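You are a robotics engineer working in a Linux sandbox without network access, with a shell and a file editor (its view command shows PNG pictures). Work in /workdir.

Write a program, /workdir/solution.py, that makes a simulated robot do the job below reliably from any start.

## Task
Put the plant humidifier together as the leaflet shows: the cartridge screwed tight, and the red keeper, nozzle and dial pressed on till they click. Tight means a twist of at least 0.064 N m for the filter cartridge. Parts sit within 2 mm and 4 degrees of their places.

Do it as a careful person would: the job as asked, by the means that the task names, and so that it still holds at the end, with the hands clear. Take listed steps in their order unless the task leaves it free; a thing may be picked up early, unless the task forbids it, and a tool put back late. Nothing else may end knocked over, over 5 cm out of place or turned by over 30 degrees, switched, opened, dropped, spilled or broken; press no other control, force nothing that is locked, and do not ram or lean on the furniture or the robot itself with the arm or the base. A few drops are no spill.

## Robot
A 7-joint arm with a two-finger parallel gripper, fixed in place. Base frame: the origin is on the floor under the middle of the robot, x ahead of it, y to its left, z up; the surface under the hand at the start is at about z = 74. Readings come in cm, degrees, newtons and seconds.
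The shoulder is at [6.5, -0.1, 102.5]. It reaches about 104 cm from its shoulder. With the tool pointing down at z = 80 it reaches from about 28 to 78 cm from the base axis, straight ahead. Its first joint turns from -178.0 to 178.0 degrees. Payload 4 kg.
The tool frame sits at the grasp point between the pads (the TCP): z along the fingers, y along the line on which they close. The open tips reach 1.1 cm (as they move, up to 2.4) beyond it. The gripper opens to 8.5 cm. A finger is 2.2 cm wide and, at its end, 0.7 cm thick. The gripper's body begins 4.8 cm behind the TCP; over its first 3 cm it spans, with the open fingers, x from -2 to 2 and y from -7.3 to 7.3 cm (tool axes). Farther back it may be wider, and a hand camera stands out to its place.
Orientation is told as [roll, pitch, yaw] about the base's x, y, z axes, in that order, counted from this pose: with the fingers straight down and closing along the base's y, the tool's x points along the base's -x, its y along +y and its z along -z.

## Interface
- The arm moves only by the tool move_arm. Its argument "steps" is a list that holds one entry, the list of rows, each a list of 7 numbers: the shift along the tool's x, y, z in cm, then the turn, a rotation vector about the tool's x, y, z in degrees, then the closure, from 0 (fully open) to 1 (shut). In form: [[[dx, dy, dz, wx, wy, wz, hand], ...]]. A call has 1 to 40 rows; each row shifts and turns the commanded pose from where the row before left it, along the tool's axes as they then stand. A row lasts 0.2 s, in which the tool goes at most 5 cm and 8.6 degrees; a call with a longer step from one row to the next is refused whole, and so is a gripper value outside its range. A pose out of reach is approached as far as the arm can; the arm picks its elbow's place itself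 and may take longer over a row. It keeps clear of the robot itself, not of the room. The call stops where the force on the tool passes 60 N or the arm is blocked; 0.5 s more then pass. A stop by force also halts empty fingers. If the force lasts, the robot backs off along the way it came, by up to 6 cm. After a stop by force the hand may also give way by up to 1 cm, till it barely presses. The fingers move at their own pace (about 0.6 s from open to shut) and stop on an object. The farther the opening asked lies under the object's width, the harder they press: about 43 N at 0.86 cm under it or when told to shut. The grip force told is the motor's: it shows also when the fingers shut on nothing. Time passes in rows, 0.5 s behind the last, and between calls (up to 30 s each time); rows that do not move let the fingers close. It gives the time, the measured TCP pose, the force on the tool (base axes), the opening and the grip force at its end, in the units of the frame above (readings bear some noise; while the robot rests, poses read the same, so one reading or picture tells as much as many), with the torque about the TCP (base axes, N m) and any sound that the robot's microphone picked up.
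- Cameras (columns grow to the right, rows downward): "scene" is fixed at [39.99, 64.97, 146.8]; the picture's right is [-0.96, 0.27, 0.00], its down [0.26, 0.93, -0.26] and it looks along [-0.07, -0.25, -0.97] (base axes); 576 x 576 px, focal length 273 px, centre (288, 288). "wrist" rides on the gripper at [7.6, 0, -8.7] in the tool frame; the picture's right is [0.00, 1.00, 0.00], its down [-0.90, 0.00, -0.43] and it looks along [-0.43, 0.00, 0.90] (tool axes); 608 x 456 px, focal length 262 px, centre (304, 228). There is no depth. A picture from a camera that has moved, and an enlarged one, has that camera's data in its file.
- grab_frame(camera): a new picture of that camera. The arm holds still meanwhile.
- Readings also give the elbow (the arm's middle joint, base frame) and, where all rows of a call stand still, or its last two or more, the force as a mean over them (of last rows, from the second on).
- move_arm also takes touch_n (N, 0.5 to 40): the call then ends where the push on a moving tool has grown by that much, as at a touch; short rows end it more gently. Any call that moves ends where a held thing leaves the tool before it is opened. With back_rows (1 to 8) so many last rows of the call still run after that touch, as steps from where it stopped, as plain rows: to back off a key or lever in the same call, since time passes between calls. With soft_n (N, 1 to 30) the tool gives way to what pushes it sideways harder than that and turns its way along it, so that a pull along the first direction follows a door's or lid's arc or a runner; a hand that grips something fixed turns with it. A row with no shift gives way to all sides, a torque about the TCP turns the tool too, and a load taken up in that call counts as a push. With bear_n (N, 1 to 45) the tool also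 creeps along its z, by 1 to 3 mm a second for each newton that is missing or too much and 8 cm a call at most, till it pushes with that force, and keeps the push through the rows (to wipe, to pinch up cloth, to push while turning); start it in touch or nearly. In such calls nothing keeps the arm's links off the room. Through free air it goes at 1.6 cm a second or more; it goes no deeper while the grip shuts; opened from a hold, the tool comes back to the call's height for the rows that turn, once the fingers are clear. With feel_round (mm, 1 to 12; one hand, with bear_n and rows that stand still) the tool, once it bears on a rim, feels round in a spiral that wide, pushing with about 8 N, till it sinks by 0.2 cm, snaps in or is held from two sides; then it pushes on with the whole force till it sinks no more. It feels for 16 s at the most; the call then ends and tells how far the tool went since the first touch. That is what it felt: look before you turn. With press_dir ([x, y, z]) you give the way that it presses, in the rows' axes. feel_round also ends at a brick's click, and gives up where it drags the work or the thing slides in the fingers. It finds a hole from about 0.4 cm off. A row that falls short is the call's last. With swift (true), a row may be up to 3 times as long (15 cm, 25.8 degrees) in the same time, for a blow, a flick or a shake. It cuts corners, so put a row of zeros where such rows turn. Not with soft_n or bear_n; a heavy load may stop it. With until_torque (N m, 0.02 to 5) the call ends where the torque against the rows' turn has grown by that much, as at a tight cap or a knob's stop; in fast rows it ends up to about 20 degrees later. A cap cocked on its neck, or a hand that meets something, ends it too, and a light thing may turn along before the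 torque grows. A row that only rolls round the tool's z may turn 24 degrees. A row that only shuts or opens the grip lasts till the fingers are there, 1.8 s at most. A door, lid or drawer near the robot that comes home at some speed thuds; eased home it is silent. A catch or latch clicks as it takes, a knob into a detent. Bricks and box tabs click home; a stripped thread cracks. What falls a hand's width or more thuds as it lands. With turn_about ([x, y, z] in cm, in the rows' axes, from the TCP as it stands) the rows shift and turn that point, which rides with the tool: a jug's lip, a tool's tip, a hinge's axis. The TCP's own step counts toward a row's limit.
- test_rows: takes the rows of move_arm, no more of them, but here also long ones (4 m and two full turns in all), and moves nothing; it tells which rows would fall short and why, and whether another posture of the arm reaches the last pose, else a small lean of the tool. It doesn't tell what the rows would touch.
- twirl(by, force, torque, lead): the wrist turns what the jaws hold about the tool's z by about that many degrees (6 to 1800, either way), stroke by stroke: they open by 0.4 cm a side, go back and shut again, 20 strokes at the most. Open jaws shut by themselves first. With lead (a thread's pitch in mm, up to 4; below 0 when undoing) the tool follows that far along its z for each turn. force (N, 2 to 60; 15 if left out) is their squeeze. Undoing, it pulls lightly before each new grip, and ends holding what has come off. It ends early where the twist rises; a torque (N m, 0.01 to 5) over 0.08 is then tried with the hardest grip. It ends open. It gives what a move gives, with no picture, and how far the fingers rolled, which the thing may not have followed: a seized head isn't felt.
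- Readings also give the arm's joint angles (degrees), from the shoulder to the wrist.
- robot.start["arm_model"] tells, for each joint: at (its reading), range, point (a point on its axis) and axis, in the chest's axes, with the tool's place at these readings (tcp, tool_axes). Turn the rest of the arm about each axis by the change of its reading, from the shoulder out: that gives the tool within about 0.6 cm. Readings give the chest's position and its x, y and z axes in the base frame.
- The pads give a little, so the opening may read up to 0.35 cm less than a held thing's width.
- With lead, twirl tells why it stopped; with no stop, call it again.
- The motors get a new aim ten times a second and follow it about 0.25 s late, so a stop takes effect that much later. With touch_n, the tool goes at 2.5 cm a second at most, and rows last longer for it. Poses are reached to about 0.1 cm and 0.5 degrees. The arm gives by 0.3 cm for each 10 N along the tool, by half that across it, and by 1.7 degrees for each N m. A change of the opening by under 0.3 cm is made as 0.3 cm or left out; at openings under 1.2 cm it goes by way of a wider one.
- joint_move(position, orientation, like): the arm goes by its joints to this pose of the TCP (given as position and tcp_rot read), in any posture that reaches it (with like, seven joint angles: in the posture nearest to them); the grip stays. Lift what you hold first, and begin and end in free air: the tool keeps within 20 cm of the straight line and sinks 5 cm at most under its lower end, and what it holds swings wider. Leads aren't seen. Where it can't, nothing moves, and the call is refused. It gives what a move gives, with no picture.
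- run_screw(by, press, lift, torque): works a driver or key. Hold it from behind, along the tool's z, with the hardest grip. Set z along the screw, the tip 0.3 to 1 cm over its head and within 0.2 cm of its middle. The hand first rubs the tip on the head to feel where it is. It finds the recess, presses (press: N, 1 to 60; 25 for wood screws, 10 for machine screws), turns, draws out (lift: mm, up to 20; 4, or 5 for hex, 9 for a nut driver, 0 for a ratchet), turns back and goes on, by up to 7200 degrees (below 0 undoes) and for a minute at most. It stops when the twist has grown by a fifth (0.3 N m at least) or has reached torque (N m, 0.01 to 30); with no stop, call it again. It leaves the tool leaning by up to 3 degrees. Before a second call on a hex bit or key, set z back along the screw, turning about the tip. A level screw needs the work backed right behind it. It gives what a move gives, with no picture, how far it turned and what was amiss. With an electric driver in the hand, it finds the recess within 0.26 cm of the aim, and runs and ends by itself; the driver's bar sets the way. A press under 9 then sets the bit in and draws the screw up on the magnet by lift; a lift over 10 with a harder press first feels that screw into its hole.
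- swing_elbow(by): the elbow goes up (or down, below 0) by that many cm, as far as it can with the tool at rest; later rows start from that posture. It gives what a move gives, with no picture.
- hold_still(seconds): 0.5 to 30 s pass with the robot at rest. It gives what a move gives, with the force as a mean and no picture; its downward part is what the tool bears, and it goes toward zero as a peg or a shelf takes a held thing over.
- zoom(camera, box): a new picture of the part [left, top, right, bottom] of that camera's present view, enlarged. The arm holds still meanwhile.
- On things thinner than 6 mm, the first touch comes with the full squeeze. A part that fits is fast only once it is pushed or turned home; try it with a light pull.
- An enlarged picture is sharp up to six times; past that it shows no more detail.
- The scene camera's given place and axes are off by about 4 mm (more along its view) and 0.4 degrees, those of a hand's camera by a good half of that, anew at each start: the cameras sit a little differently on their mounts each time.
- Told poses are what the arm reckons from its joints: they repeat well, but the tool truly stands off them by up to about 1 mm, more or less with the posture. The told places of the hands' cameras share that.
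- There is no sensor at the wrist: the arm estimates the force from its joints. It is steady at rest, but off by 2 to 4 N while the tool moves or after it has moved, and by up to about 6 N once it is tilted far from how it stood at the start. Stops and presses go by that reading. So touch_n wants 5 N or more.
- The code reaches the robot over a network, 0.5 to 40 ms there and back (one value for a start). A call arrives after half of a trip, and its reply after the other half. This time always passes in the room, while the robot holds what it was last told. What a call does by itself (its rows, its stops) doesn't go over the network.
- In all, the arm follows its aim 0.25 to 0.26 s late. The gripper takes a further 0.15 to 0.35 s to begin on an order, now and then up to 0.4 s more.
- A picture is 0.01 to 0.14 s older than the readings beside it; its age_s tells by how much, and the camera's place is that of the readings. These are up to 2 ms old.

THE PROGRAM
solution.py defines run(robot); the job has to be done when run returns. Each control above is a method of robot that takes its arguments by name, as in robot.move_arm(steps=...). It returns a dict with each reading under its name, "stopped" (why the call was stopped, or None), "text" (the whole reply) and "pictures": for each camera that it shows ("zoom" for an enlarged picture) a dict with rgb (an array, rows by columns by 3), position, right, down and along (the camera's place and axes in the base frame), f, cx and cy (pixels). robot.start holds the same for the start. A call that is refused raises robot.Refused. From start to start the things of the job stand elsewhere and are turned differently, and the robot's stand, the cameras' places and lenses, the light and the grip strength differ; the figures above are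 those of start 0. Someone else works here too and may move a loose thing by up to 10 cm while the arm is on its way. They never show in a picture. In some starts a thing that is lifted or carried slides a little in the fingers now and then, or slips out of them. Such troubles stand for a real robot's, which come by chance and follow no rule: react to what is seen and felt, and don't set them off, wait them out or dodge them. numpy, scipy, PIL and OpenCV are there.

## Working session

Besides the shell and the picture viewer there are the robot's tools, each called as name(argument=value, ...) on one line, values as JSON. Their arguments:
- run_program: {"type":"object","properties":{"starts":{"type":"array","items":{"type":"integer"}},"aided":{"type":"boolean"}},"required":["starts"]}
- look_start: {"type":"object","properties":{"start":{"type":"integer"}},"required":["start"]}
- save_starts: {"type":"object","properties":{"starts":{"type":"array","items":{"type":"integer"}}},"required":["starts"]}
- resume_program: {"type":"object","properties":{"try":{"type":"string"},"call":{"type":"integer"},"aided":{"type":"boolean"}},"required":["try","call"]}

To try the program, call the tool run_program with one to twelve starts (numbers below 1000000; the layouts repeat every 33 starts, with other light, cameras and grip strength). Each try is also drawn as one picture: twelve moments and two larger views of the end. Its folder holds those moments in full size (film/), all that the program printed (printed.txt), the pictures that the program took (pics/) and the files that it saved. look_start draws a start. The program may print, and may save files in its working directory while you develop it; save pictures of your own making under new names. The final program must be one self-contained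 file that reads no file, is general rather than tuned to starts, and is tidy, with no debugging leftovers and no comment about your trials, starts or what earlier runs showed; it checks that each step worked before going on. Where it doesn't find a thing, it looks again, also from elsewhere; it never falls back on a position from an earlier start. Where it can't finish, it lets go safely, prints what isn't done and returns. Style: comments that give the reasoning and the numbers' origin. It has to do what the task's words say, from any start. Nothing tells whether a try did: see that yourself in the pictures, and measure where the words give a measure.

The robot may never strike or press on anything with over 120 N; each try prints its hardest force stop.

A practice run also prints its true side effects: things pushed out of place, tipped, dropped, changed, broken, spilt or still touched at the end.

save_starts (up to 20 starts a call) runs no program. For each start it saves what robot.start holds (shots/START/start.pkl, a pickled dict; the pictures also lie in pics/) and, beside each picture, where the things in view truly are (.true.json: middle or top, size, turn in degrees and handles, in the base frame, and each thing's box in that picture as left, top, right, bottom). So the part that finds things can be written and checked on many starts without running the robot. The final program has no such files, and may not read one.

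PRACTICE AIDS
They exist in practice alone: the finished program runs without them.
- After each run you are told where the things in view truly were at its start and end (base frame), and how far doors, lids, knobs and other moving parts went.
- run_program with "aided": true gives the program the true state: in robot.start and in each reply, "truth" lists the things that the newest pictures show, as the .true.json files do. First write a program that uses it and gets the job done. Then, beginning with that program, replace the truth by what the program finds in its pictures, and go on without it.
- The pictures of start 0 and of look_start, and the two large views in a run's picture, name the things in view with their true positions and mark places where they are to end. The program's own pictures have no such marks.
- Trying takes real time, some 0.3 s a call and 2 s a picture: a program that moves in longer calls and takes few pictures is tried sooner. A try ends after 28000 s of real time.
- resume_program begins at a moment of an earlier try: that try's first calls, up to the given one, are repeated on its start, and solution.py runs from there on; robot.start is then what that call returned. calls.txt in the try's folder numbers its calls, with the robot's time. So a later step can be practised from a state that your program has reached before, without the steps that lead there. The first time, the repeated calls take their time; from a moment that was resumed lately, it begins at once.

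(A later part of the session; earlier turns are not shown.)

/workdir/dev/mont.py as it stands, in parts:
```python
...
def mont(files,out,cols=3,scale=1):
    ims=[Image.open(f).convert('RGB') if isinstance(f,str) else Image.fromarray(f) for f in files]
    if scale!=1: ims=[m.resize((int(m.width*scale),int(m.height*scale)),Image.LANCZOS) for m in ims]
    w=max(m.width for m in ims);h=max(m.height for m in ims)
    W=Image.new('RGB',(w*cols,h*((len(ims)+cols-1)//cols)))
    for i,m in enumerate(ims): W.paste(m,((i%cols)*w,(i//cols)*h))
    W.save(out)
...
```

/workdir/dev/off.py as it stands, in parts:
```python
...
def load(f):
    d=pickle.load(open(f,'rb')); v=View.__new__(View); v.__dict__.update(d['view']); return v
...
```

```bash
cd /workdir && cat src/60_bench.py dev/e5.py
```

```text
# --------------------------------------------------------------------------
# Grips. A grip is the part's pose in the tool frame. The pads always close across
# the part's axis, so the hand may turn freely about it between taking and placing.
# --------------------------------------------------------------------------

PAD = 1.1       # half a pad's width
ROOM = 0.8      # between each pad and a part, as the hand comes down over it
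HEADINGS = np.arange(-150.0, 151.0, 15.0)    # counted from outward


def standing_grip(part, tilt):
    """The grip on an upright part; a tilted pad takes it near its lower corner."""
    axes = hand_axes(0.0, tilt)
    edge = np.array([-0.65 * np.clip(tilt / 25.0, -1, 1), 0.0, tip_reach(part.waist)])
    height = part.tips_at + (PAD - abs(edge[0])) * abs(np.sin(np.radians(tilt)))
    return relative((height * Z - axes @ edge, axes), (np.zeros(3), np.eye(3)))


def lying_grasp(part, side, tilt):
    """The hand's pose at a lying part, with the camera at its top (side 1) or foot (-1)."""
    along = level(azimuth(part.axis))
    axes = hand_axes(azimuth(side * along), tilt)
    # The pads' lower corner goes 0.3 over the surface, and so far from the part's foot
    # that the other corner will be clear of the table once the part stands.
    reach = np.clip(0.35 + 2 * PAD * np.cos(np.radians(tilt)), 0.5 * part.height, 0.7 * part.height)
    corner = part.point(reach * Z) - (part.radius - 0.3) * Z
    return corner - axes @ [-PAD * np.sign(tilt), 0.0, tip_reach(2 * part.radius)], axes


def upright_tilt(grip):
    """The hand's tilt at which the part in it is upright."""
    return np.degrees(np.arctan2(grip[1][0, 2], -grip[1][2, 2]))


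def holding(grip, foot, heading, tilt=None):
    """The hand's pose that brings the held part's foot to a place, upright unless tilt is given."""
    axes = hand_axes(heading, upright_tilt(grip) if tilt is None else tilt)
    return foot - axes @ grip[0], axes


def raised(pose, height):
    return pose[0] + height * Z, pose[1]


# --------------------------------------------------------------------------
# What stands on the bench, and ways through it
# --------------------------------------------------------------------------

def within_reach(pose):
    """The pose, drawn towards the shoulder as far as the arm needs; None if that fails."""
    inward = -level(outward(pose[0]))
    for pull in np.arange(0.0, 30.0, 0.5):
        if posture(pose[0] + pull * inward, pose[1]) is not None:
            return pose[0] + pull * inward, pose[1]
    return None


class Bench:
    def __init__(self):
        self.top = 74.0    # the task's figure; measured later with the camera's mount
        self.kit = make_kit()
        self.boards = []
        self.clutter = []

    def table(self, points):
        return points[..., 2] - self.top

    def things(self, *skipped):
        """The parts and the leaflets, as obstacles."""
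        found = [p for p in self.kit.values() if p.pose is not None and p not in skipped]
        boxes = [control_box(p.pose) for p in found if p.name == "base"]
        return [p.obstacle() for p in found] + boxes + self.boards

    def rate(self, pose, opening, own=None, rise=4.0):
        """The cost of bringing the hand straight down to a pose; infinite if it cannot be done."""
        postures = [posture(*raised(pose, height)) for height in (-0.5, rise)]
        if any(joints is None for joints in postures):
            return np.inf
        balls = hand_balls(opening)
        swept = np.vstack([placed(balls, raised(pose, h)) for h in np.linspace(0, rise, 4)])
        if clearance(swept, [self.table] + ([own.obstacle()] if own else [])) < 0.1:
            return np.inf
        if own:    # the camera has to see the part, too
            eye = pose[0] + pose[1] @ CAMERA_AT + rise * Z
            sight = np.linspace([*eye, 0.0], [*(pose[0] + pose[1][:, 2]), 1.0], 16)[:-3]
            swept = np.vstack([swept, sight])
        room = clearance(swept, self.things(own) + self.clutter)
        return np.inf if room < 0.25 else max(map(strain, postures)) + 0.6 * np.exp(-room / 0.8)

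    def cheapest(self, poses, opening, own=None, rise=4.0):
        return min(((self.rate(pose, opening, own, rise), pose) for pose in poses),
                   key=lambda option: option[0], default=(np.inf, None))

    def best_hold(self, grip, foot, opening, own=None, rise=4.0, tilt=None):
        """The cost and pose of the best heading for holding a part at a place."""
        poses = [holding(grip, foot, heading, tilt) for heading in outward(foot) + HEADINGS]
        return self.cheapest(poses, opening, own, rise)

    def route(self, start, goal, balls, step, margin=1.5):
        """Poses from start to goal: up, across and down, as low as keeps the margin."""
        obstacles = [self.table, *self.things(), *self.clutter]

        def room(poses):
            return clearance(np.vstack([placed(balls, pose) for pose in poses]), obstacles)

        # Close to its ends a way cannot be freer than they are.
        ends = [min(margin, room([pose])) - 0.15 for pose in (start, goal)]
        hop = norm((goal[0] - start[0])[:2]) < 1.0 and norm(turn_between(start[1], goal[1])) < 10
        needs = [ends[0], min(ends) if hop else margin - 0.15, ends[1]]
        for height in np.arange(max(start[0][2], goal[0][2]), self.top + 44.0, 1.5):
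            tops = [within_reach((p[0] * [1, 1, 0] + height * Z, p[1])) for p in (start, goal)]
            if None in tops:
                continue
            corners, way = [start, *tops, goal], []
            for a, b, need in zip(corners, corners[1:], needs):
                leg = [within_reach(pose) for pose in poses_along(a, b, 1.0, 4.0)]
                if None in leg or room(leg) < need:
                    break
                leg = [within_reach(pose) or pose for pose in poses_along(a, b, step, 7.0)]
                way += [*leg, b]    # the arm lags, and would cut the corner without a pause
            else:
                return way[:-1]
        raise Trouble("no free way for the hand")

    def viewpoint(self, target, distance, side=Z, slant=0.0, facing=0.0):
        """A free pose whose camera faces the target, from above or slanted from a side."""
        eye = target + distance * turn(np.cross(Z, side) * slant) @ Z
        options = []
        for heading in HEADINGS:
            for tilt in np.arange(-10.0, 46.0, 5.0):
                axes = hand_axes(outward(target) + heading, tilt)
                pose = eye - axes @ CAMERA_AT, axes
                # Where the target would show: the fingers fill the picture's lower part.
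                seen = unit((target - eye) @ axes @ CAMERA_AXES)
                joints = posture(*pose)
                if joints is not None and seen[2] > 0.82 and seen[1] < 0.2:
                    cost = strain(joints) + 3 * (1 - seen[2]) + abs(heading - facing) / 200.0
                    options.append((cost, pose))
        obstacles = [self.table, *self.things(), *self.clutter]
        for _, pose in sorted(options, key=lambda option: option[0]):
            if clearance(placed(hand_balls(WIDEST), pose), obstacles) > 2.0:
                return pose
        return None
VERBOSE = False
class Job:
    def __init__(self, robot):
        self.arm, self.bench = Arm(robot), Bench()
        self.kit = self.bench.kit
        self.held = self.grip = None

    def balls(self):
        balls = hand_balls(self.arm.width)
        return np.vstack([balls, placed(self.held.balls(), self.grip)]) if self.held else balls

    def go(self, goal):
        way = self.bench.route(self.arm.pose, goal, self.balls(), 2.0 if self.held else 3.5)
        stopped = self.arm.follow(way)
        if stopped: raise Trouble(stopped)
        j=self.arm.reply['joint angles']; self.arm.raise_elbow()
        if abs(j[2])>35: say('  elbow',j,self.arm.reply['joint angles'],posture(*goal))
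        self.arm.rest()
        if norm(self.arm.pose[0]-goal[0])>.4: say('  go miss', self.arm.pose[0]-goal[0], self.arm.reply['joint angles'])

    def occluders(self, part):
        more = [self.held.obstacle(compose(self.arm.pose, self.grip))] if self.held and self.held is not part else []
        return self.bench.things(part) + more

    def calibrate(self):
        base, rows, seen = self.kit['base'], [], []
        centre = base.point(LEDGE * Z)
        left = level(outward(centre) + 90)
        for distance, side, slant, facing in ((32, Z, 0, 0), (17, Z, 0, 0), (20, left, 20, 90), (20, -left, 20, -90)):
            pose = self.bench.viewpoint(centre, distance, side, slant, facing) or self.bench.viewpoint(centre, distance + 8, side, slant, facing)
            if pose is None: continue
            self.go(pose)
            view = self.arm.close_up(placed(base.balls(), base.pose)[:, :3], 1.7)
            ray = unit(centre - view.eye)
            found, support = max((fit(view, base, (base.pose[0] + d * ray, base.pose[1]), np.eye(3), [3 * Z], 0.8, self.occluders(base)) for d in (-.6, -.3, 0, .3, .6)), key=lambda r: r[1])
            at = found[0] + LEDGE * Z
            axes = view.camera[1]
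            rows.append(np.hstack([np.diag([5, 5, 0.15]), -axes * [.2, .2, .5], -np.cross(np.radians(.25) * axes.T, at - view.eye).T]))
            seen.append(at - centre)
            say('  cal', at - centre, support, azimuth(found[1][:,0]), heading_and_tilt(pose[1])[0]-outward(centre))
        A, b = np.vstack(rows) / .06, np.concatenate(seen) / .06
        x = np.linalg.solve(A.T @ A + np.eye(9), A.T @ b)
        say('  mount', x[3:6] * [.2, .2, .5], x[6:] * .25, 'base', x[:3] * [5, 5, .15], 'resid', (A @ x - b) * .06)
        self.arm.mount = compose(self.arm.mount, (x[3:6] * [.2, .2, .5], turn(x[6:] * .25)))
        self.bench.top += .15 * x[2]
        base.pose = base.pose[0] + x[:3] * [5, 5, .15], found[1]
        for p in self.kit.values():
            if p is not base: p.pose = raised(p.pose, .15 * x[2])

    def measure(self, part, around=None, margin=1.7, span=1.0):
        points = placed(part.balls(), part.pose)[:, :3] if around is None else around
        view = self.arm.close_up(points, margin)
        turns = [3 * Z] if part.name == 'base' or abs(part.axis[2]) < .5 else []
        pose, support = fit(view, part, part.pose, [X, Y], turns, span, self.occluders(part))
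        say('  measure', part.name, pose[0] - part.pose[0], turn_between(part.pose[1], pose[1]), support, 'vs truth', (pose[0] - true_pose(part, TRUTH[TRUE[part.name]])[0]))
        keep(view, 'm_' + part.name, part=part.name, pose=pose)
        part.pose = pose

    def measure_grip(self, first=False):
        part, hand = self.held, self.arm.pose
        pose = compose(hand, self.grip)
        view = self.arm.close_up(placed(part.balls(), pose)[:, :3], 1.2)
        x, y, z = hand[1].T
        if first:
            found, support = fit(view, part, pose, [.3 * X, .3 * Y], [], .4, self.occluders(part))
        else:
            ray = unit(pose[0] + pose[1][:, 2] * part.tips_at - view.eye); found, support = fit(view, part, pose, [.2 * np.cross(y, ray), .1 * y, .15 * ray], [2 * y], 0.4, self.occluders(part), hand[0])
        grip = relative(hand, found)
        say('  grip', part.name, grip[0], 'change', grip[0] - self.grip[0], turn_between(self.grip[1], grip[1]), support, 'w', self.arm.width)
        keep(view, 'g_' + part.name, part=part.name, pose=found)
        self.grip = grip

    def take(self, part, grasp_for):
        arm = self.arm
        arm.jaws(part.waist + 2 * ROOM)
        self.go(raised(grasp_for(), 4.0))
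        self.measure(part)
        goal = grasp_for()
        arm.follow(poses_along(arm.pose, raised(goal, 2.0), 1.0, 4)); 
        arm.follow(poses_along(arm.pose, goal, 0.5, 4)); arm.rest()
        arm.trim(goal, .08)
        arm.jaws(part.waist - 1.0); arm.rest()
        say('  took', part.name, arm.width, arm.reply['grip_force'], 'miss', arm.pose[0] - goal[0], arm.force)
        self.held, self.grip = part, relative(arm.pose, part.pose)
        part.pose = None
        arm.shift(2 * Z, .7)

    def take_standing(self, part, tilts=np.arange(-40, 51, 5)):
        options = []
        for tilt in tilts:
            grip = standing_grip(part, tilt)
            c1, pose = self.bench.best_hold(grip, part.pose[0], part.waist + 2 * ROOM, part)
            c2, _ = self.bench.best_hold(grip, part.seat + (.8 if part.name == 'float ring' else 0) * Z, part.waist + .7, None, part.depth + 1.5)
            options.append((c1 + c2 + abs(tilt) / 100, tilt, heading_and_tilt(pose[1])[0]))
        cost, tilt, heading = min(options)
        say('take', part.name, cost, tilt, wrap(heading - outward(part.pose[0])))
        if cost > 9: raise Trouble('no grip')
        grip = standing_grip(part, tilt)
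        self.take(part, lambda: holding(grip, part.pose[0], heading))

    def bring(self):
        part, arm = self.held, self.arm
        lift = (.8 if part.name == 'float ring' else 0)
        cost, goal = self.bench.best_hold(self.grip, part.seat + lift * Z, part.waist + .7, None, part.depth + 1.5)
        heading = heading_and_tilt(goal[1])[0]
        say('bring', part.name, cost, wrap(heading - outward(goal[0])))
        mouth = part.seat + part.depth * Z
        hover = holding(self.grip, mouth + 1.2 * Z, heading)
        obstacles = [self.bench.table, *self.bench.things()]
        ring = np.array([mouth + 1.0 * level(a) for a in range(0, 360, 45)]) + .1 * Z
        options = sorted((d + 1.3 * up + abs(a) / 200, d, a, up) for d in range(0, 13, 2) for a in range(-180, 180, 45) for up in (0, 2, 4, 7))
        for _, d, a, up in options:
            pose = hover[0] - d * level(heading + a) + up * Z, hover[1]
            if posture(*pose) is None or clearance(placed(self.balls(), pose), obstacles) < .7: continue
            view = View(arm.lens, compose(pose, arm.mount), pose, arm.width)
            if view.behind_hand(ring).any() or hidden(ring, view.eye, [part.obstacle(compose(pose, self.grip))], -.1).any(): continue
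            break
        say('  peek', d, a, up)
        self.go(pose)
        self.measure_grip()
        host = self.kit['pipe'] if part.name == 'lid' else part.host
        self.measure(host, mouth, 6.5 if part.name == 'tank' else 3.2, .6)
        return heading

    def lower(self, heading):
        global VERBOSE
        part, arm = self.held, self.arm
        mouth = part.seat + part.depth * Z
        self.go(holding(self.grip, mouth + 1.2 * Z, heading))
        arm.trim(holding(self.grip, mouth + .8 * Z, heading), .1)
        arm.trim(holding(self.grip, mouth + .4 * Z, heading))
        foot = lambda: compose(arm.pose, self.grip)[0] - part.seat
        self.bias = arm.force
        say('  above', foot(), arm.force)
        lift = (.8 if part.name == 'float ring' else -3 if part.name in ('pipe','lid') else -.3)
        stopped = arm.shift(-Z * (foot()[2] - lift), .2, touch_n=7); arm.rest()
        say('  down', foot(), arm.force - self.bias, bool(stopped))

    def press(self, wants=(6, 12, 18, 24), foot=None):
        part, arm = self.held, self.arm
        foot = foot or (lambda: compose(arm.pose, self.grip)[0] - part.seat)
        for want in wants:
            miss = want * Z - (arm.force - self.bias)
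            arm.heard = ''
            d = -arm.give(miss)
            arm.shift(d, .12); arm.rest()
            say('  press', want, 'cmd', d, foot(), arm.force - self.bias, arm.width)
            if 'snap' in arm.heard: break

    def thumb(self, part):
        arm = self.arm
        top = part.seat + part.height * Z
        options = []
        for tilt in np.arange(-40, 46, 5):
            edge = np.array([-PAD * np.sign(tilt), 0, tip_reach(0)])
            grip = edge, hand_axes(0, tilt).T
            c, pose = self.bench.best_hold(grip, top, 0, None if 0 else None, 2.5) if 0 else self.bench.cheapest([holding(grip, top + .5 * Z, h) for h in outward(top) + HEADINGS], 0, None, 2)
            options.append((c + abs(tilt) / 50, tilt, pose))
        c, tilt, pose = min(options, key=lambda o: o[0]); say('thumb', c, tilt)
        arm.shift(2 * Z); arm.jaws(0)
        self.go(raised(pose, 1.5)); arm.trim(raised(pose, .6), .1); self.bias = arm.force
        arm.shift(-1.4 * Z, .2, touch_n=6); arm.rest()
        self.press((7, 14, 21, 28, 35, 42, 48, 52), lambda: arm.pose[0] - pose[0] + .5 * Z)
        arm.shift(arm.give(arm.force - self.bias), .3); arm.shift(4 * Z); arm.jaws(5); arm.rest()
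        keep(arm.close_up(top, 3), 't_' + part.name, part=part.name, pose=part.pose); print(TRUTH[TRUE[part.name]])

    def release(self, pose=None):
        part, arm = self.held, self.arm
        z = arm.pose[1][:, 2]; load = arm.force - self.bias
        if load[2] > 4: arm.shift(arm.give(load) * (1 - 2 / load[2]), .3)
        arm.jaws(part.waist + .7); arm.rest()
        part.pose = pose or (part.seat, np.eye(3)); self.held = None
        arm.shift(Z * (part.height - part.tips_at + 2), 1.0); arm.rest()
        view = arm.close_up(placed(part.balls(), part.pose)[:, :3], 3)
        keep(view, 'r_' + part.name, part=part.name, pose=part.pose)
        t = TRUTH[TRUE[part.name]]; b = true_pose(self.kit['base'], TRUTH[TRUE['base']])
        say('  released', part.name, t['foot_top_z'], 'tilt', t['tilt'], relative(b, true_pose(part, t))[0], 'base', b[0], TRUTH[TRUE['base']]['yaw'])
        if pose is None and part.name in ('pipe', 'lid', 'tank'):
            part.place = part.place * [1, 1, 0] + Z * (t['foot_top_z'][0] - 74 + self.bench.top - part.host.pose[0][2]); part.pose = part.seat, np.eye(3)

    def stand_up(self, part, spot):
        arm, bench = self.arm, self.bench
        options = []
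        for side in (1, -1):
            for tilt in np.arange(25, 66, 5) * -side:
                pose = lying_grasp(part, side, tilt)
                c1 = bench.rate(pose, part.waist + 2 * ROOM, part)
                c2, _ = bench.best_hold(relative(pose, part.pose), spot, part.waist + 1)
                options.append((c1 + c2, side, tilt))
        cost, side, tilt = min(options); say('stand', cost, side, tilt)
        self.take(part, lambda: lying_grasp(part, side, tilt))
        cost, goal = bench.best_hold(self.grip, spot, part.waist + 1)
        heading = heading_and_tilt(goal[1])[0]
        self.go(raised(goal, 2)); self.measure_grip()
        goal = holding(self.grip, spot, heading)
        arm.trim(raised(goal, .8), .2); self.bias = arm.force
        stopped = arm.shift(-Z * 1.0, .2, touch_n=6); arm.rest()
        say('  down', compose(arm.pose, self.grip)[0] - spot, arm.force - self.bias, bool(stopped))
        self.release((spot, np.eye(3)))

    def screw(self):
        global VERBOSE
        part, arm = self.held, self.arm
        for i in range(4):
            if arm.call('twirl', by=900, force=20, torque=.078, lead=1.5): break
        self.bias = arm.force
        pickle.dump({n: p.pose for n, p in self.kit.items()}, open('state_screwed.pkl', 'wb'))

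def start_job(robot):
    job = Job(robot); arm = job.arm
    note_truth(robot.start)
    sc = View(robot.start['pictures']['scene']); az = outward(sc.on_level(sc.centre, 74))
    axes = hand_axes(az, 30); arm.jump((SHOULDER*[1,1,0]+52*level(az)+Z*114-axes@CAMERA_AT, axes)); arm.rest(); arm.snap()
    for n, p in job.kit.items(): p.pose = true_pose(p, TRUTH[TRUE[n]])
    job.calibrate()
    return job

def free_spot(job):
    best = []
    for a in np.arange(-30, 31, 3):
        for r in range(42, 66, 2):
            p = SHOULDER * [1, 1, 0] + r * level(outward(job.kit['base'].pose[0]) + a) + job.bench.top * Z
            room = clearance(np.array([[*p + Z, 0]]), job.bench.things(job.kit['cartridge']))
            mid = np.mean([q.pose[0] for q in job.kit.values()], axis=0)
            best.append((-min(room, 7) + .1 * norm(p - mid), tuple(p)))
    return np.array(min(best)[1])

def run(robot):
    job = start_job(robot)
    for n, part in list(job.kit.items())[1:]:
        if n == 'cartridge':
            job.stand_up(part, free_spot(job))
            job.take_standing(part, [0])
        else:
            job.take_standing(part)
        job.lower(job.bring())
        if part.fastening == 'screwed': job.screw()
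        job.release()
        if part.fastening == 'screwed': job.arm.unwind()
        if part.fastening == 'pressed': job.thumb(part)
```

```bash
cd /workdir && cat dev/build.sh dev/devtools.py dev/off.py dev/show.py dev/t_plan.py dev/e6.py dev/e4.py; ls runs runs/006_start1 runs/006_start1/* | head -80; ls shots/0 shots/0/pics; cat shots/0/pics/*scene.true.json | head -c 3000
```

```text
#!/bin/bash
# build.sh [experiment.py]  -> dev build;  build.sh final -> clean build
cd /workdir
if [ "$1" = final ]; then cat src/*.py | grep -v '#DEV' > solution.py; else cat src/*.py dev/devtools.py ${1:+dev/$1} > solution.py; fi
python3 -m py_compile solution.py


import pickle, time, os
from PIL import Image
np.set_printoptions(suppress=True, precision=2, linewidth=200)
VERBOSE = False
_known = {'out of reach, approached as far as the arm can','mean force','text','t','position','tcp_rot','ft_force','moment','grip_width','grip_force','joint angles','elbow','chest position','chest axes','pictures','truth','arm_model',"joints allow a turn about the tool's z of"}
def log_call(control, arguments):
    if VERBOSE: print('   >', control, {k: (len(v[0]) if k == 'steps' else v) for k, v in arguments.items()})
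def log_reply(r):
    extra = [l[:110] for l in r['text'].split('\n') if l.split(':')[0] not in _known and 'changed by as much' not in l and l.strip()]
    if VERBOSE or (extra and r['t'] > 0):
        print('   <', r['t'], r['position'], r['tcp_rot'], 'F', r.get('mean force', r['ft_force']), 'M', r['moment'], 'w', r['grip_width'], r['grip_force'], extra or '')
_count = [0]
def keep(view, name, **more):
    _count[0] += 1
    pickle.dump(dict(view={k: v for k, v in view.__dict__.items() if k in ('rgb','f','centre','camera','hand','opening')}, **more), open('k%03d_%s.pkl' % (_count[0], name.replace(' ', '_')), 'wb'))
TRUE = {'base':'humidifier base','float ring':'float ring','keeper':'float keeper','cartridge':'filter cartridge','tank':'humidifier tank','pipe':'mist pipe','lid':'tank lid','nozzle':'mist nozzle','dial':'mist dial'}
def true_pose(part, t):
    c = np.array(t['centre'], float)
    if part.name == 'base':
        axes = turn(Z * (t['yaw'] - 90)); return c - axes @ [2.4, 0, 3.0], axes
    axes = np.eye(3) if t['tilt'] == 0 else axes_along(-level(t['yaw']))
    return c - axes[:, 2] * part.height / 2, axes
TRUTH = {}
def note_truth(r):
    TRUTH.update({t['name']: t for t in r.get('truth') or []})
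def say(*a):
    print(*[('%.2f' % v if isinstance(v, float) else v) for v in a])
# offline helper: loads the source files into a namespace
import glob, pickle, sys, os, time
src=''.join(open(f).read() for f in sorted(glob.glob('/workdir/src/*.py')))+open('/workdir/dev/devtools.py').read()
exec(compile(src,'src','exec'))
sys.path.insert(0,'/workdir/dev')
from mont import mont
def load(f):
    d=pickle.load(open(f,'rb')); v=View.__new__(View); v.__dict__.update(d['view']); return v
def overlay(view,part,pose,obstacles=(),k=1.0,img=None,col=(255,0,255)):
    im=cv2.resize(view.rgb,None,fx=k,fy=k,interpolation=cv2.INTER_CUBIC) if img is None else img
    o=Outline(view,part,pose,obstacles)
    for p in o.pixels(pose):
        cv2.circle(im,(int(round((p[0]*k-.5)*16)),int(round((p[1]*k-.5)*16))),14,col,-1,cv2.LINE_AA,4)
    return im
def bright(im,g=1.0):
    return np.clip(im.astype(np.float32)*g,0,255).astype(np.uint8)
exec(open('/workdir/dev/off.py').read())
kit=make_kit(); ims=[]
for f in sys.argv[2:]:
    d=pickle.load(open(f,'rb')); v=load(f)
    try: im=overlay(v,kit[d['part']],d['pose'])
    except Exception as e: im=v.rgb.copy()
    cv2.putText(im,f.split('/')[-1][:-4],(5,20),0,.6,(255,255,0),1); ims.append(im)
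c=int(sys.argv[1]); mont(ims,'/workdir/v/a.png',c,min(1,3/c))
exec(open('/workdir/dev/off.py').read())
import json
def truth_of(s):
    T={}
    for f in glob.glob(f'/workdir/shots/{s}/**/*.true.json',recursive=True):
        d=json.load(open(f)); d=d if isinstance(d,list) else d.get('things',d)
        for t in d: T[t['name']]=t
    return T
if __name__=='__main__':
  for s in map(int,sys.argv[1:]):
    T=truth_of(s); b=Bench()
    for n,p in b.kit.items(): p.pose=true_pose(p,T[TRUE[n]])
    base=b.kit['base']; out=[f'{s:2d} base r={norm((base.pose[0]-SHOULDER)[:2]):.0f} box={wrap(azimuth(base.pose[1][:,0])-outward(base.pose[0])):.0f}']
    t0=time.time()
    for n,p in list(b.kit.items())[1:]:
        if n=='cartridge':
            opts=[]
            for side in (1,-1):
                for tilt in np.arange(25,66,5)*-side:
                    pose=lying_grasp(p,side,tilt); c=b.rate(pose,p.waist+2*ROOM,p)
                    if c<9: opts.append((round(c,2),side,tilt))
            out.append('cart %s'%(('%.2f %d %d'%min(opts)) if opts else None))
            pose=p.pose; p.pose=None
            c,h=b.best_hold(standing_grip(p,0),p.seat,p.waist+.8); out.append('/%.2f'%c)
        else:
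            best=[]
            for tilt in np.arange(-40,51,5):
                g=standing_grip(p,tilt)
                c1,h1=b.best_hold(g,p.pose[0],p.waist+2*ROOM,p)
                pose=p.pose; p.pose=None
                c2,h2=b.best_hold(g,p.seat+Z*(.8 if n=='float ring' else 0),p.waist+.7,None,p.depth+1.5); p.pose=pose
                best.append((c1+c2+abs(tilt)/100,tilt,c1,c2,h2))
            c=min(best,key=lambda x:x[0]); c2=min(best,key=lambda x:x[3])
            out.append('%s %s'%(n[:4],'%d(%.1f)'%(c[1],c[0]) if c[0]<9 else 'REGRIP %d'%c2[1] if c2[3]<9 else 'NOSEAT'))
        p.pose=(p.seat,np.eye(3))
    print(' | '.join(out),'%.0fs'%(time.time()-t0),flush=True)
def run(robot):
    robot.start.setdefault('pictures', {}); robot.start['pictures']['wrist'] = dict(f=261.7, cx=304., cy=228.)
    arm = Arm(robot)
    def state(tag):
        arm.close_up(arm.pose[0] - 3 * Z, 6)
        c, b = TRUTH[TRUE['cartridge']], TRUTH[TRUE['base']]
        print(tag, 'cart-base', wrap(c['yaw'] - b['yaw']), 'base', b['yaw'], c['foot_top_z'], 'j7', arm.reply['joint angles'][6])
    state('start')
    for torque, force in ((.04, 20), (.06, 20), (.078, 20), (.1, 30), (.12, 30), (.15, 40), (.2, 40), (.3, 40)):
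        arm.call('twirl', by=60, force=force, torque=torque, lead=1.5)
        state(torque)
def run(robot):
    arm=Arm(robot); bench=Bench()
    T={t['name']:t for t in robot.start['truth']}
    sc=View(robot.start['pictures']['scene']); az=outward(sc.on_level(sc.centre,74))
    for i,d in enumerate((-40,-20,0,20,40)):
        axes=hand_axes(az+d,30); pose=SHOULDER*[1,1,0]+52*level(az+d)+Z*114-axes@CAMERA_AT,axes
        if i==0: arm.jump(pose)
        else: arm.follow(poses_along(arm.aim,pose,4,7))
        arm.rest(); r=robot.grab_frame(camera='wrist'); keep(arm.wrist_view(r['pictures']['wrist']),'survey')
        T.update({t['name']:t for t in r['truth']})
    for n,p in bench.kit.items(): p.pose=true_pose(p,T[TRUE[n]])
    pickle.dump(T,open('truth.pkl','wb'))
    def go(pose):
        t=time.time()
        way=bench.route(arm.aim,pose,hand_balls(arm.width),[bench.table,*bench.things()],2,3.5); t=time.time()-t
        arm.follow(way); arm.rest()
        if norm(arm.pose[0]-pose[0])>.3 or abs(arm.reply['joint angles'][2])>30 or t>2: print('miss',arm.pose[0]-pose[0],arm.reply['joint angles'],posture(*pose),t)
    for n,p in bench.kit.items():
        c=p.point(Z*(p.height/2 if n not in('pipe','tank') else p.height-1))
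        inn=-level(outward(c)); side=np.cross(Z,inn)
        views=[(None,0),(unit(inn+.5*side),32)]
        if n=='base': views+=[(unit(inn*.3-side),28),(-inn,15)]
        if n=='cartridge': views=[(None,0),(p.axis,30),(-p.axis,30)]
        for s,sl in views:
            pose=bench.viewpoint(c,22 if p.radius>3 else 20,8.5,(p,),s,sl)
            if pose is None: print('no view',n,s); continue
            try: go(pose)
            except Trouble as e: print(n,e); continue
            pts=placed(p.balls(),p.pose)[:,:3]
            keep(arm.close_up(pts,1.7),n)
runs/006_start1/calls.txt
runs/006_start1/film.png
runs/006_start1/k001_survey.pkl
runs/006_start1/k002_survey.pkl
runs/006_start1/k003_survey.pkl
runs/006_start1/k004_survey.pkl
runs/006_start1/k005_survey.pkl
runs/006_start1/k006_base.pkl
runs/006_start1/k007_base.pkl
runs/006_start1/k008_base.pkl
runs/006_start1/k009_base.pkl
runs/006_start1/k010_float_ring.pkl
runs/006_start1/k011_float_ring.pkl
runs/006_start1/k012_keeper.pkl
runs/006_start1/k013_keeper.pkl
runs/006_start1/k014_cartridge.pkl
runs/006_start1/k015_cartridge.pkl
runs/006_start1/k016_cartridge.pkl
runs/006_start1/k017_tank.pkl
runs/006_start1/k018_tank.pkl
runs/006_start1/k019_pipe.pkl
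runs/006_start1/k020_pipe.pkl
runs/006_start1/k021_lid.pkl
runs/006_start1/k022_lid.pkl
runs/006_start1/k023_nozzle.pkl
runs/006_start1/k024_nozzle.pkl
runs/006_start1/k025_dial.pkl
runs/006_start1/k026_dial.pkl
runs/006_start1/printed.txt
runs/006_start1/solution.py
runs/006_start1/truth.pkl

runs:
001_start0
003_start0
004_start0
005_start0
006_start1
006_start4
007_start0
008_start0
009_start0
010_start0
011_start0

runs/006_start1:
calls.txt
film
film.png
k001_survey.pkl
k002_survey.pkl
k003_survey.pkl
k004_survey.pkl
k005_survey.pkl
k006_base.pkl
k007_base.pkl
k008_base.pkl
k009_base.pkl
k010_float_ring.pkl
k011_float_ring.pkl
k012_keeper.pkl
k013_keeper.pkl
k014_cartridge.pkl
k015_cartridge.pkl
k016_cartridge.pkl
k017_tank.pkl
k018_tank.pkl
k019_pipe.pkl
k020_pipe.pkl
k021_lid.pkl
k022_lid.pkl
k023_nozzle.pkl
k024_nozzle.pkl
k025_dial.pkl
k026_dial.pkl
pics
printed.txt
solution.py
truth.pkl

shots/0:
pics
start.pkl

shots/0/pics:
000_scene.json
000_scene.png
000_scene.true.json
000_wrist.json
000_wrist.png
000_wrist.true.json
{"time_s": 0.0, "things": [{"name": "humidifier base", "centre": [35.5, 51.0, 77.0], "size": [12.0, 16.8, 6.0], "yaw": -48.0, "tilt": 0, "foot_top_z": [74.0, 80.0], "box": [262, 273, 316, 336]}, {"name": "float ring", "centre": [21.0, 43.7, 74.7], "size": [2.2, 2.1, 1.4], "yaw": -84.0, "tilt": 0, "foot_top_z": [74.0, 75.4], "box": [329, 262, 338, 271]}, {"name": "humidifier tank", "centre": [28.3, 64.7, 79.0], "size": [11.0, 11.0, 10.0], "yaw": 41.0, "tilt": 0, "foot_top_z": [74.0, 84.0], "handles": [[28.3, 64.7, 82.6]], "box": [311, 322, 364, 372]}, {"name": "mist pipe", "centre": [64.3, 35.1, 81.5], "size": [2.8, 2.8, 15.0], "yaw": 152.0, "tilt": 0, "foot_top_z": [74.0, 89.0], "box": [143, 254, 180, 284]}, {"name": "tank lid", "centre": [45.0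, 34.4, 75.4], "size": [11.0, 11.0, 2.8], "yaw": 16.0, "tilt": 0, "foot_top_z": [74.0, 76.8], "handles": [[45.0, 34.4, 76.0]], "box": [222, 240, 262, 277]}, {"name": "float keeper", "centre": [21.9, 57.1, 74.7], "size": [1.4, 1.4, 1.4], "yaw": 119.0, "tilt": 0, "foot_top_z": [74.0, 75.4]}, {"name": "filter cartridge", "centre": [40.3, 23.3, 75.3], "size": [2.6, 2.6, 3.2], "yaw": 123.0, "tilt": 90, "foot_top_z": [74.0, 76.6], "box": [242, 212, 256, 226]}, {"name": "mist nozzle", "centre": [53.3, 47.1, 75.3], "size": [3.4, 3.4, 2.7], "yaw": -151.0, "tilt": 0, "foot_top_z": [74.0, 76.7], "box": [215, 302, 229, 316]}, {"name": "mist dial", "centre": [69.9, 48.2, 74.9], "size": [2.6, 2.6, 1.8], "yaw": -4.0, "tilt": 0, "foot_top_z": [74.0, 75.8], "box": [154, 325, 167, 335]}, {"name": "heat sink", "centre": [6.4, 65.5, 75.5], "size": [4.8, 4.8, 3.1], "yaw": 135.0, "tilt": 0, "foot_top_z": [74.0, 77.1], "box": [403, 318, 426, 338]}, {"name": "thumb knob", "centre": [18.9, 69.5, 75.3], "size": [2.9, 2.9, 2.6], "yaw": 135.0, "tilt": 0, "foot_top_z": [74.0, 76.6], "box": [369, 351, 382, 363]}, {"name": "heat sink", "centre": [12.0, 71.1, 75.5], "size": [4.8, 4.8, 3.1], "yaw": 135.0, "tilt": 0, "foot_top_z": [74.0, 77.1], "box": [391, 345, 414, 365]}, {"name": "light module", "centre": [-1.8, 64.9, 74.9], "size": [2.6, 2.6, 1.8], "yaw": 135.0, "tilt": 0, "foot_top_z": [74.0, 75.8], "box": [435, 312, 449, 323]}, {"name": "lamp shade", "centre": [17.3, 76.7, 76.2], "size": [4.6, 4.6, 4.4], "yaw": 135.0, "tilt": 0, "foot_top_z": [74.0, 78.4], "box": [382, 374, 404, 395]}, {"name": "thumb knob", "centre": [24.2, 74.8, 75.3], "size": [2.9, 2.9, 2.6], "yaw": 135.0, "tilt": 0, "foot_top_z": [74.0, 76.6], "box": [356, 378, 369, 391]}]}
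```

View /workdir/start0/pics/000_scene.png

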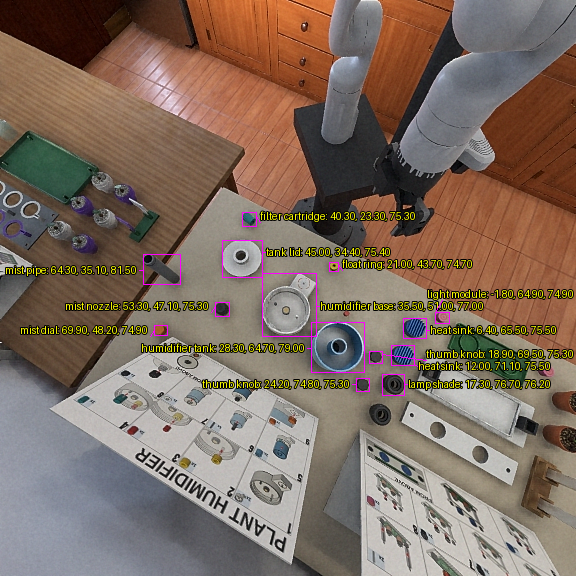

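```bash
cd /workdir && cat dev/mont.py && cat > dev/t_s.py <<'E'
exec(open('/workdir/dev/off.py').read())
ims=[load(f).rgb for f in sorted(glob.glob('runs/006_start1/k*survey.pkl'))]+[load(f).rgb for f in sorted(glob.glob('runs/006_start4/k*survey.pkl'))][1:5]
mont(ims,'v/a.png',3,1)
E
python3 dev/t_s.py; cat runs/010_start0/printed.txt | tail -60
```

```text
import sys
from PIL import Image
def mont(files,out,cols=3,scale=1):
    ims=[Image.open(f).convert('RGB') if isinstance(f,str) else Image.fromarray(f) for f in files]
    if scale!=1: ims=[m.resize((int(m.width*scale),int(m.height*scale)),Image.LANCZOS) for m in ims]
    w=max(m.width for m in ims);h=max(m.height for m in ims)
    W=Image.new('RGB',(w*cols,h*((len(ims)+cols-1)//cols)))
    for i,m in enumerate(ims): W.paste(m,((i%cols)*w,(i//cols)*h))
    W.save(out)
if __name__=='__main__':
    mont(sys.argv[4:],sys.argv[1],int(sys.argv[2]),float(sys.argv[3]))
  above [0.02 0.05 1.31] [-0.1  0.5 -1.1]
  down [ 0.03 -0.01  0.12] [ 0.  -1.1  2. ] True
  released tank [78.4, 88.4] tilt 0 [-0.08 -0.    4.4 ] base [37.34 52.44 74.  ] -50.00
take pipe 0.09 5 0.00
  measure pipe [-0.01  0.06  0.  ] [0. 0. 0.] 0.83 vs truth [-0.01  0.06  0.09]
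  took pipe 2.71 38.30 miss [-0.01  0.04  0.  ] [1.5 0.4 1. ]
bring pipe 0.00 -0.06
  peek 4 0 0
  grip pipe [-1.29 -0.01 14.16] change [-0.04 -0.08 -0.03] [-0.04  0.07  0.  ] 0.63 w 2.71
  measure tank [0.03 0.04 0.  ] [0. 0. 0.] 0.71 vs truth [0.01 0.12 0.09]
  above [ 0.11 -0.    7.81] [ 0.7 -0.9  0.4]
  down [ 0.08 -0.    7.29] [-0.1  1.  -0.5] True
  released pipe [77.4, 92.4] tilt 0 [-0.01 -0.07  3.4 ] base [37.34 52.44 74.  ] -50.00
take lid 0.16 0 0.00
  measure lid [-0.   0.1  0. ] [0. 0. 0.] 0.81 vs truth [-0.    0.1   0.09]
  took lid 4.21 37.00 miss [-0.02  0.03  0.05] [0.5 0.1 0.7]
bring lid 0.17 -0.04
  peek 8 0 0
  grip lid [ 0.   -0.02  3.66] change [ 0.   -0.06  0.01] [ 0.03 -0.03 -0.  ] 0.66 w 4.21
  measure pipe [-0.06 -0.07  0.  ] [0. 0. 0.] 0.87 vs truth [0.05 0.06 0.09]
  above [-0.03  0.01  8.01] [ 0.  -1.3  0.3]
  down [-0.03 -0.01  0.01] [0.9 0.9 0.4] True
  released lid [87.7, 90.5] tilt 0 [-0.08 -0.   13.7 ] base [37.34 52.44 74.  ] -50.00
take nozzle 0.23 0 0.00
  measure nozzle [-0.02  0.09  0.  ] [0. 0. 0.] 0.50 vs truth [-0.02  0.09  0.09]
  took nozzle 3.36 37.40 miss [0.   0.02 0.07] [0.7 0.3 1.4]
bring nozzle 0.23 0.00
  peek 4 0 0
  grip nozzle [ 0.02 -0.04  2.63] change [ 0.03 -0.03 -0.14] [ 0.82 -0.83  0.01] 0.62 w 3.36
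  measure pipe [-0.03 -0.    0.  ] [0. 0. 0.] 0.81 vs truth [-0.08  0.06  0.09]
  above [-0.02 -0.01  1.27] [0.3 0.7 0.8]
  down [0.02 0.09 0.78] [-0.4 -0.1  2.4] True
   < 445.4 [37.38, 52.63, 94.92] [-0.2, -1.3, -120.9] F [-0.1, 0.72, 2.53] M [-0.01, -0.02, 0.05] w 4.07 0.0 ['heard: thud']
  released nozzle [74.0, 76.7] tilt 0 [-15.46 -12.42  -0.05] base [37.34 52.44 74.  ] -50.00
thumb 0.33 0
  press 7 cmd [-0.04 -0.13 -0.61] [ 0.   -0.17 -0.94] [ 0.6 -0.4 -0.9] 0.00
  press 14 cmd [-0.05 -0.24 -1.15] [-0.08 -0.36 -1.86] [ 0.7 -0.6  2.3] 0.00
  press 21 cmd [-0.07 -0.31 -1.43] [-0.06 -0.38 -1.88] [-0.5 -0.9 19.6] 0.00
  press 28 cmd [-0.08 -0.16 -0.66] [-0.06 -0.43 -1.84] [ 0.1 -0.3 26.9] 0.00
  press 35 cmd [-0.05 -0.14 -0.63] [-0.08 -0.52 -1.87] [-0.3 -0.1 34.5] 0.00
  press 42 cmd [-0.08 -0.11 -0.58] [-0.07 -0.55 -1.87] [-0.7  0.  42.1] 0.00
  press 48 cmd [-0.1  -0.07 -0.46] [-0.12 -0.55 -1.88] [ 0.4 -0.3 48.1] 0.00
  press 52 cmd [ 0.01 -0.08 -0.3 ] [-0.12 -0.6  -1.88] [-0.1  0.  51.2] 0.00
{'name': 'mist nozzle', 'centre': [41.2, 71.9, 75.3], 'size': [3.4, 3.4, 2.7], 'yaw': -173.0, 'tilt': 0, 'foot_top_z': [74.0, 76.7]}
take dial 0.77 20 0.00
  measure dial [-0.05  0.1   0.  ] [0. 0. 0.] 0.53 vs truth [-0.05  0.1   0.09]
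  took dial 2.60 38.70 miss [0.01 0.01 0.09] [ 0.4 -0.5  0.4]
bring dial 0.39 -45.23
  peek 4 0 0
  grip dial [-0.64 -0.03  2.91] change [ 0.12 -0.02 -0.1 ] [ 0.96 -1.27  0.01] 0.79 w 2.60
  measure base [-0.06  0.11  0.  ] [ 0.    0.   -1.06] 0.53 vs truth [-0.02  0.25  0.09]
  above [ 0.02 -0.04  1.39] [ 0.8 -0.3  0. ]
  down [0.04 0.03 0.46] [-0.1 -0.1  1.7] True
  released dial [76.9, 78.8] tilt 0 [8.85 0.07 3.  ] base [37.34 52.44 74.  ] -50.00
thumb 0.57 10
  press 7 cmd [-0.04 -0.13 -0.44] [ 0.01 -0.02  0.33] [0.4 0.8 5.9] 0.00
  press 14 cmd [-0.04 -0.15 -0.52] [ 0.03 -0.01  0.32] [-0.1  0.4 13.4] 0.00
   < 560.1 [30.72, 47.47, 81.25] [0.3, 11.0, -102.3] F [0.9, 0.4, 19.6] M [0.03, 0.11, -0.02] w 0.0 32.7 ['heard: snap']
  press 21 cmd [-0.08 -0.16 -0.5 ] [-0.03 -0.03  0.22] [ 0.8  0.8 19.4] 0.00
{'name': 'mist dial', 'centre': [30.7, 46.8, 77.8], 'size': [2.6, 2.6, 1.8], 'yaw': -24.0, 'tilt': 0, 'foot_top_z': [76.8, 78.7]}
```

View /workdir/v/a.png

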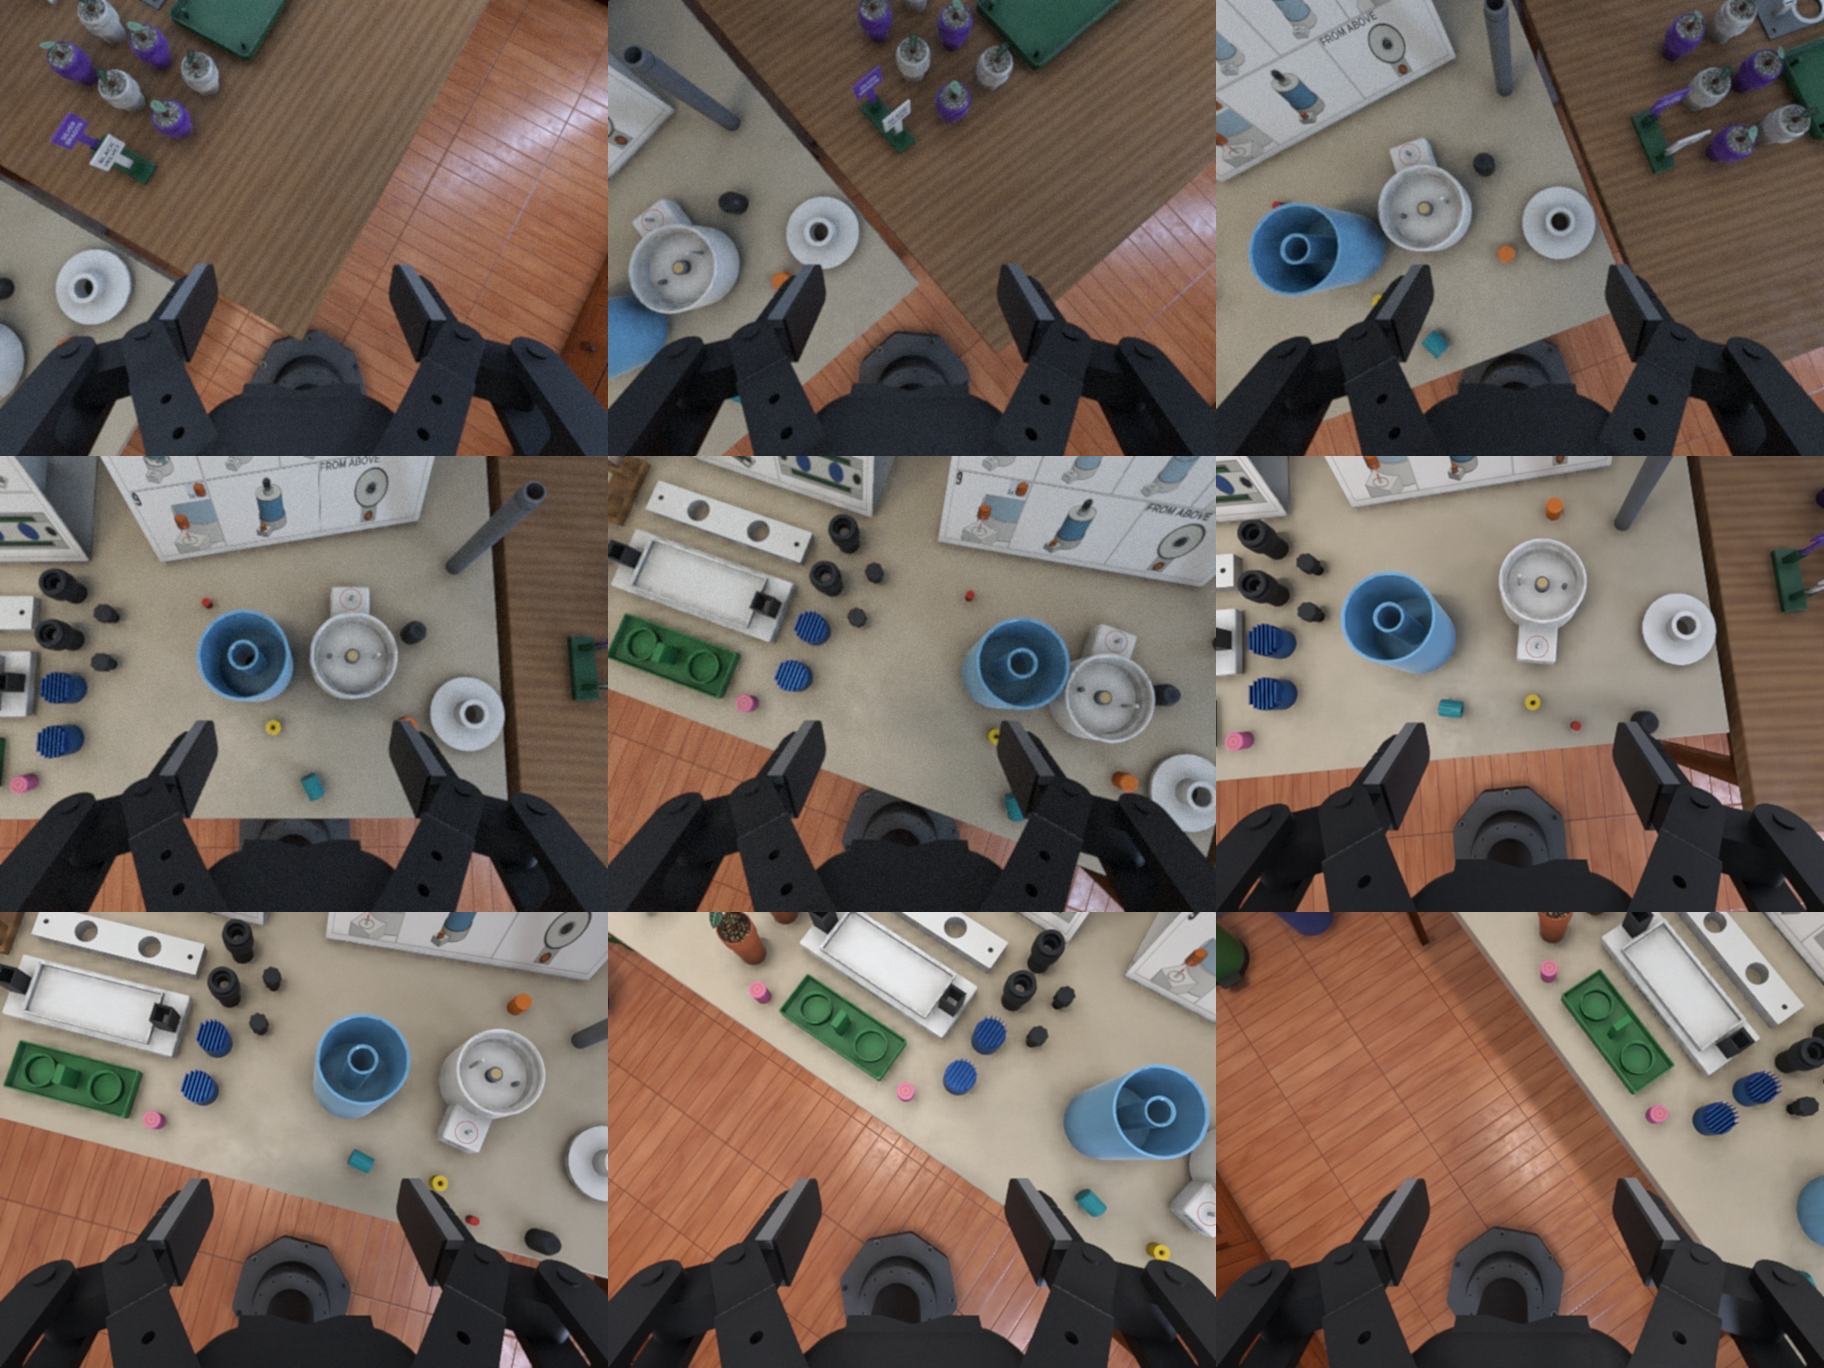

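```bash
cd /workdir && sed -n 236,262p runs/010_start0/calls.txt | cut -c1-250; head -42 runs/010_start0/printed.txt
```

```text
236 424.0 s hold_still
237 425.1 s move_arm
238 426.4 s hold_still
239 427.5 s move_arm
240 432.5 s move_arm
241 433.7 s hold_still
242 433.8 s zoom
243 433.9 s zoom
244 436.0 s move_arm
245 437.2 s hold_still
246 437.9 s move_arm
247 439.2 s hold_still
248 439.9 s move_arm
249 441.1 s hold_still
250 443.0 s move_arm
251 444.2 s hold_still
252 445.4 s move_arm
253 446.6 s hold_still
254 448.1 s move_arm
255 449.4 s hold_still
256 449.4 s zoom
257 450.7 s move_arm
258 451.9 s move_arm
259 453.4 s move_arm
260 454.6 s hold_still
261 455.6 s move_arm
262 456.8 s hold_still
  cal [-0.11  0.26  0.24] 0.69 -138.01 0.00
  cal [-0.14  0.18  0.35] 0.77 -137.99 0.00
  cal [-0.21 -0.03  0.25] 0.76 -137.74 90.00
  cal [0.11 0.18 0.31] 0.77 -138.26 -90.00
  mount [ 0.14 -0.03  0.21] [-0.17  0.05 -0.  ] base [-0.03  0.08  0.09] resid [-0.03 -0.03  0.06 -0.    0.01 -0.06  0.01  0.03  0.02  0.02 -0.01 -0.04]
take float ring 0.43 0 0.00
  measure float ring [0.02 0.04 0.  ] [0. 0. 0.] 0.71 vs truth [0.02 0.04 0.09]
  took float ring 2.16 37.80 miss [ 0.01 -0.02  0.02] [ 0.4 -1.   0.1]
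bring float ring 0.41 60.02
  peek 2 0 0
  grip float ring [ 0.02 -0.02  2.84] change [-0.02 -0.01  0.03] [ 0.09 -0.03 -0.  ] 0.70 w 2.16
  measure base [-0.05 -0.06  0.  ] [0.   0.   0.12] 0.62 vs truth [-0.08  0.02  0.09]
  above [-0.03 -0.01  3.08] [ 0.  -0.7  0.3]
  down [ 0.05 -0.02  0.79] [0.  0.3 0.5] False
  released float ring [77.4, 78.8] tilt 0 [ 0.09 -3.17  3.4 ] base [37.28 52.61 74.  ] -48.00
take keeper 0.39 5 15.00
  measure keeper [0.02 0.07 0.  ] [0. 0. 0.] 0.73 vs truth [0.02 0.07 0.09]
  took keeper 1.36 39.50 miss [0.01 0.04 0.11] [-0.6  0.1  0.5]
bring keeper 0.22 0.02
  peek 2 0 0
  grip keeper [-0.23 -0.03  2.95] change [-0.02 -0.01  0.  ] [-0.01  0.   -0.  ] 0.76 w 1.36
  measure base [0.01 0.02 0.  ] [0.   0.   0.23] 0.63 vs truth [-0.07  0.04  0.09]
  above [0.02 0.03 1.21] [0.2 0.4 0.4]
  down [0.   0.04 0.13] [0.7 0.1 0.8] True
  released keeper [79.3, 80.7] tilt 0 [ 0.02 -3.24  5.3 ] base [37.28 52.61 74.  ] -48.00
thumb 0.33 0
  press 7 cmd [-0.12 -0.15 -0.51] [-0.08  0.03  0.07] [-0.2 -0.1  6.4] 0.00
   < 119.2 [35.0, 55.0, 83.03] [-0.2, 0.5, -117.8] F [0.1, -0.3, 12.7] M [0.19, -0.1, -0.03] w 0.0 32.8 ['heard: snap']
  press 14 cmd [-0.1  -0.17 -0.59] [-0.07 -0.02 -0.05] [-0.3 -0.2 12.6] 0.00
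{'name': 'float keeper', 'centre': [35.1, 55.0, 79.9], 'size': [1.4, 1.4, 1.4], 'yaw': 91.0, 'tilt': 0, 'foot_top_z': [79.2, 80.6]}
stand 0.11 1 -50
  measure cartridge [ 0.21 -0.14  0.  ] [0.48 0.   0.  ] 0.48 vs truth [ 0.21 -0.14  0.09]
  took cartridge 2.60 37.50 miss [-0.05 -0.09 -0.01] [-1.1  0.1  0.3]
  elbow [108.3, 50.2, 45.9, 140.4, -0.8, -24.3, -58.4] [86.4, 41.9, 14.5, 139.7, -42.7, -33.9, -12.2] [ 76.09  41.53   0.   139.2  -52.08 -40.84  -0.89]
  grip cartridge [-0.79 -0.05  3.16] change [0.07 0.04 0.06] [-0.   -0.26  0.  ] 0.57 w 2.60
  down [ 0.01 -0.    0.22] [ 0.2 -0.4 -0.4] True
  released cartridge [74.0, 77.2] tilt 0 [15.35  9.6   0.  ] base [37.28 52.61 74.  ] -48.00
take cartridge 0.26 0 0.00
  measure cartridge [ 0.02 -0.01  0.  ] [0. 0. 0.] 0.63 vs truth [-0.01  0.09  0.09]
  took cartridge 2.55 34.10 miss [-0.02 -0.01  0.05] [-0.5  0.2  0.6]
bring cartridge 0.25 75.01
  peek 2 0 2
```

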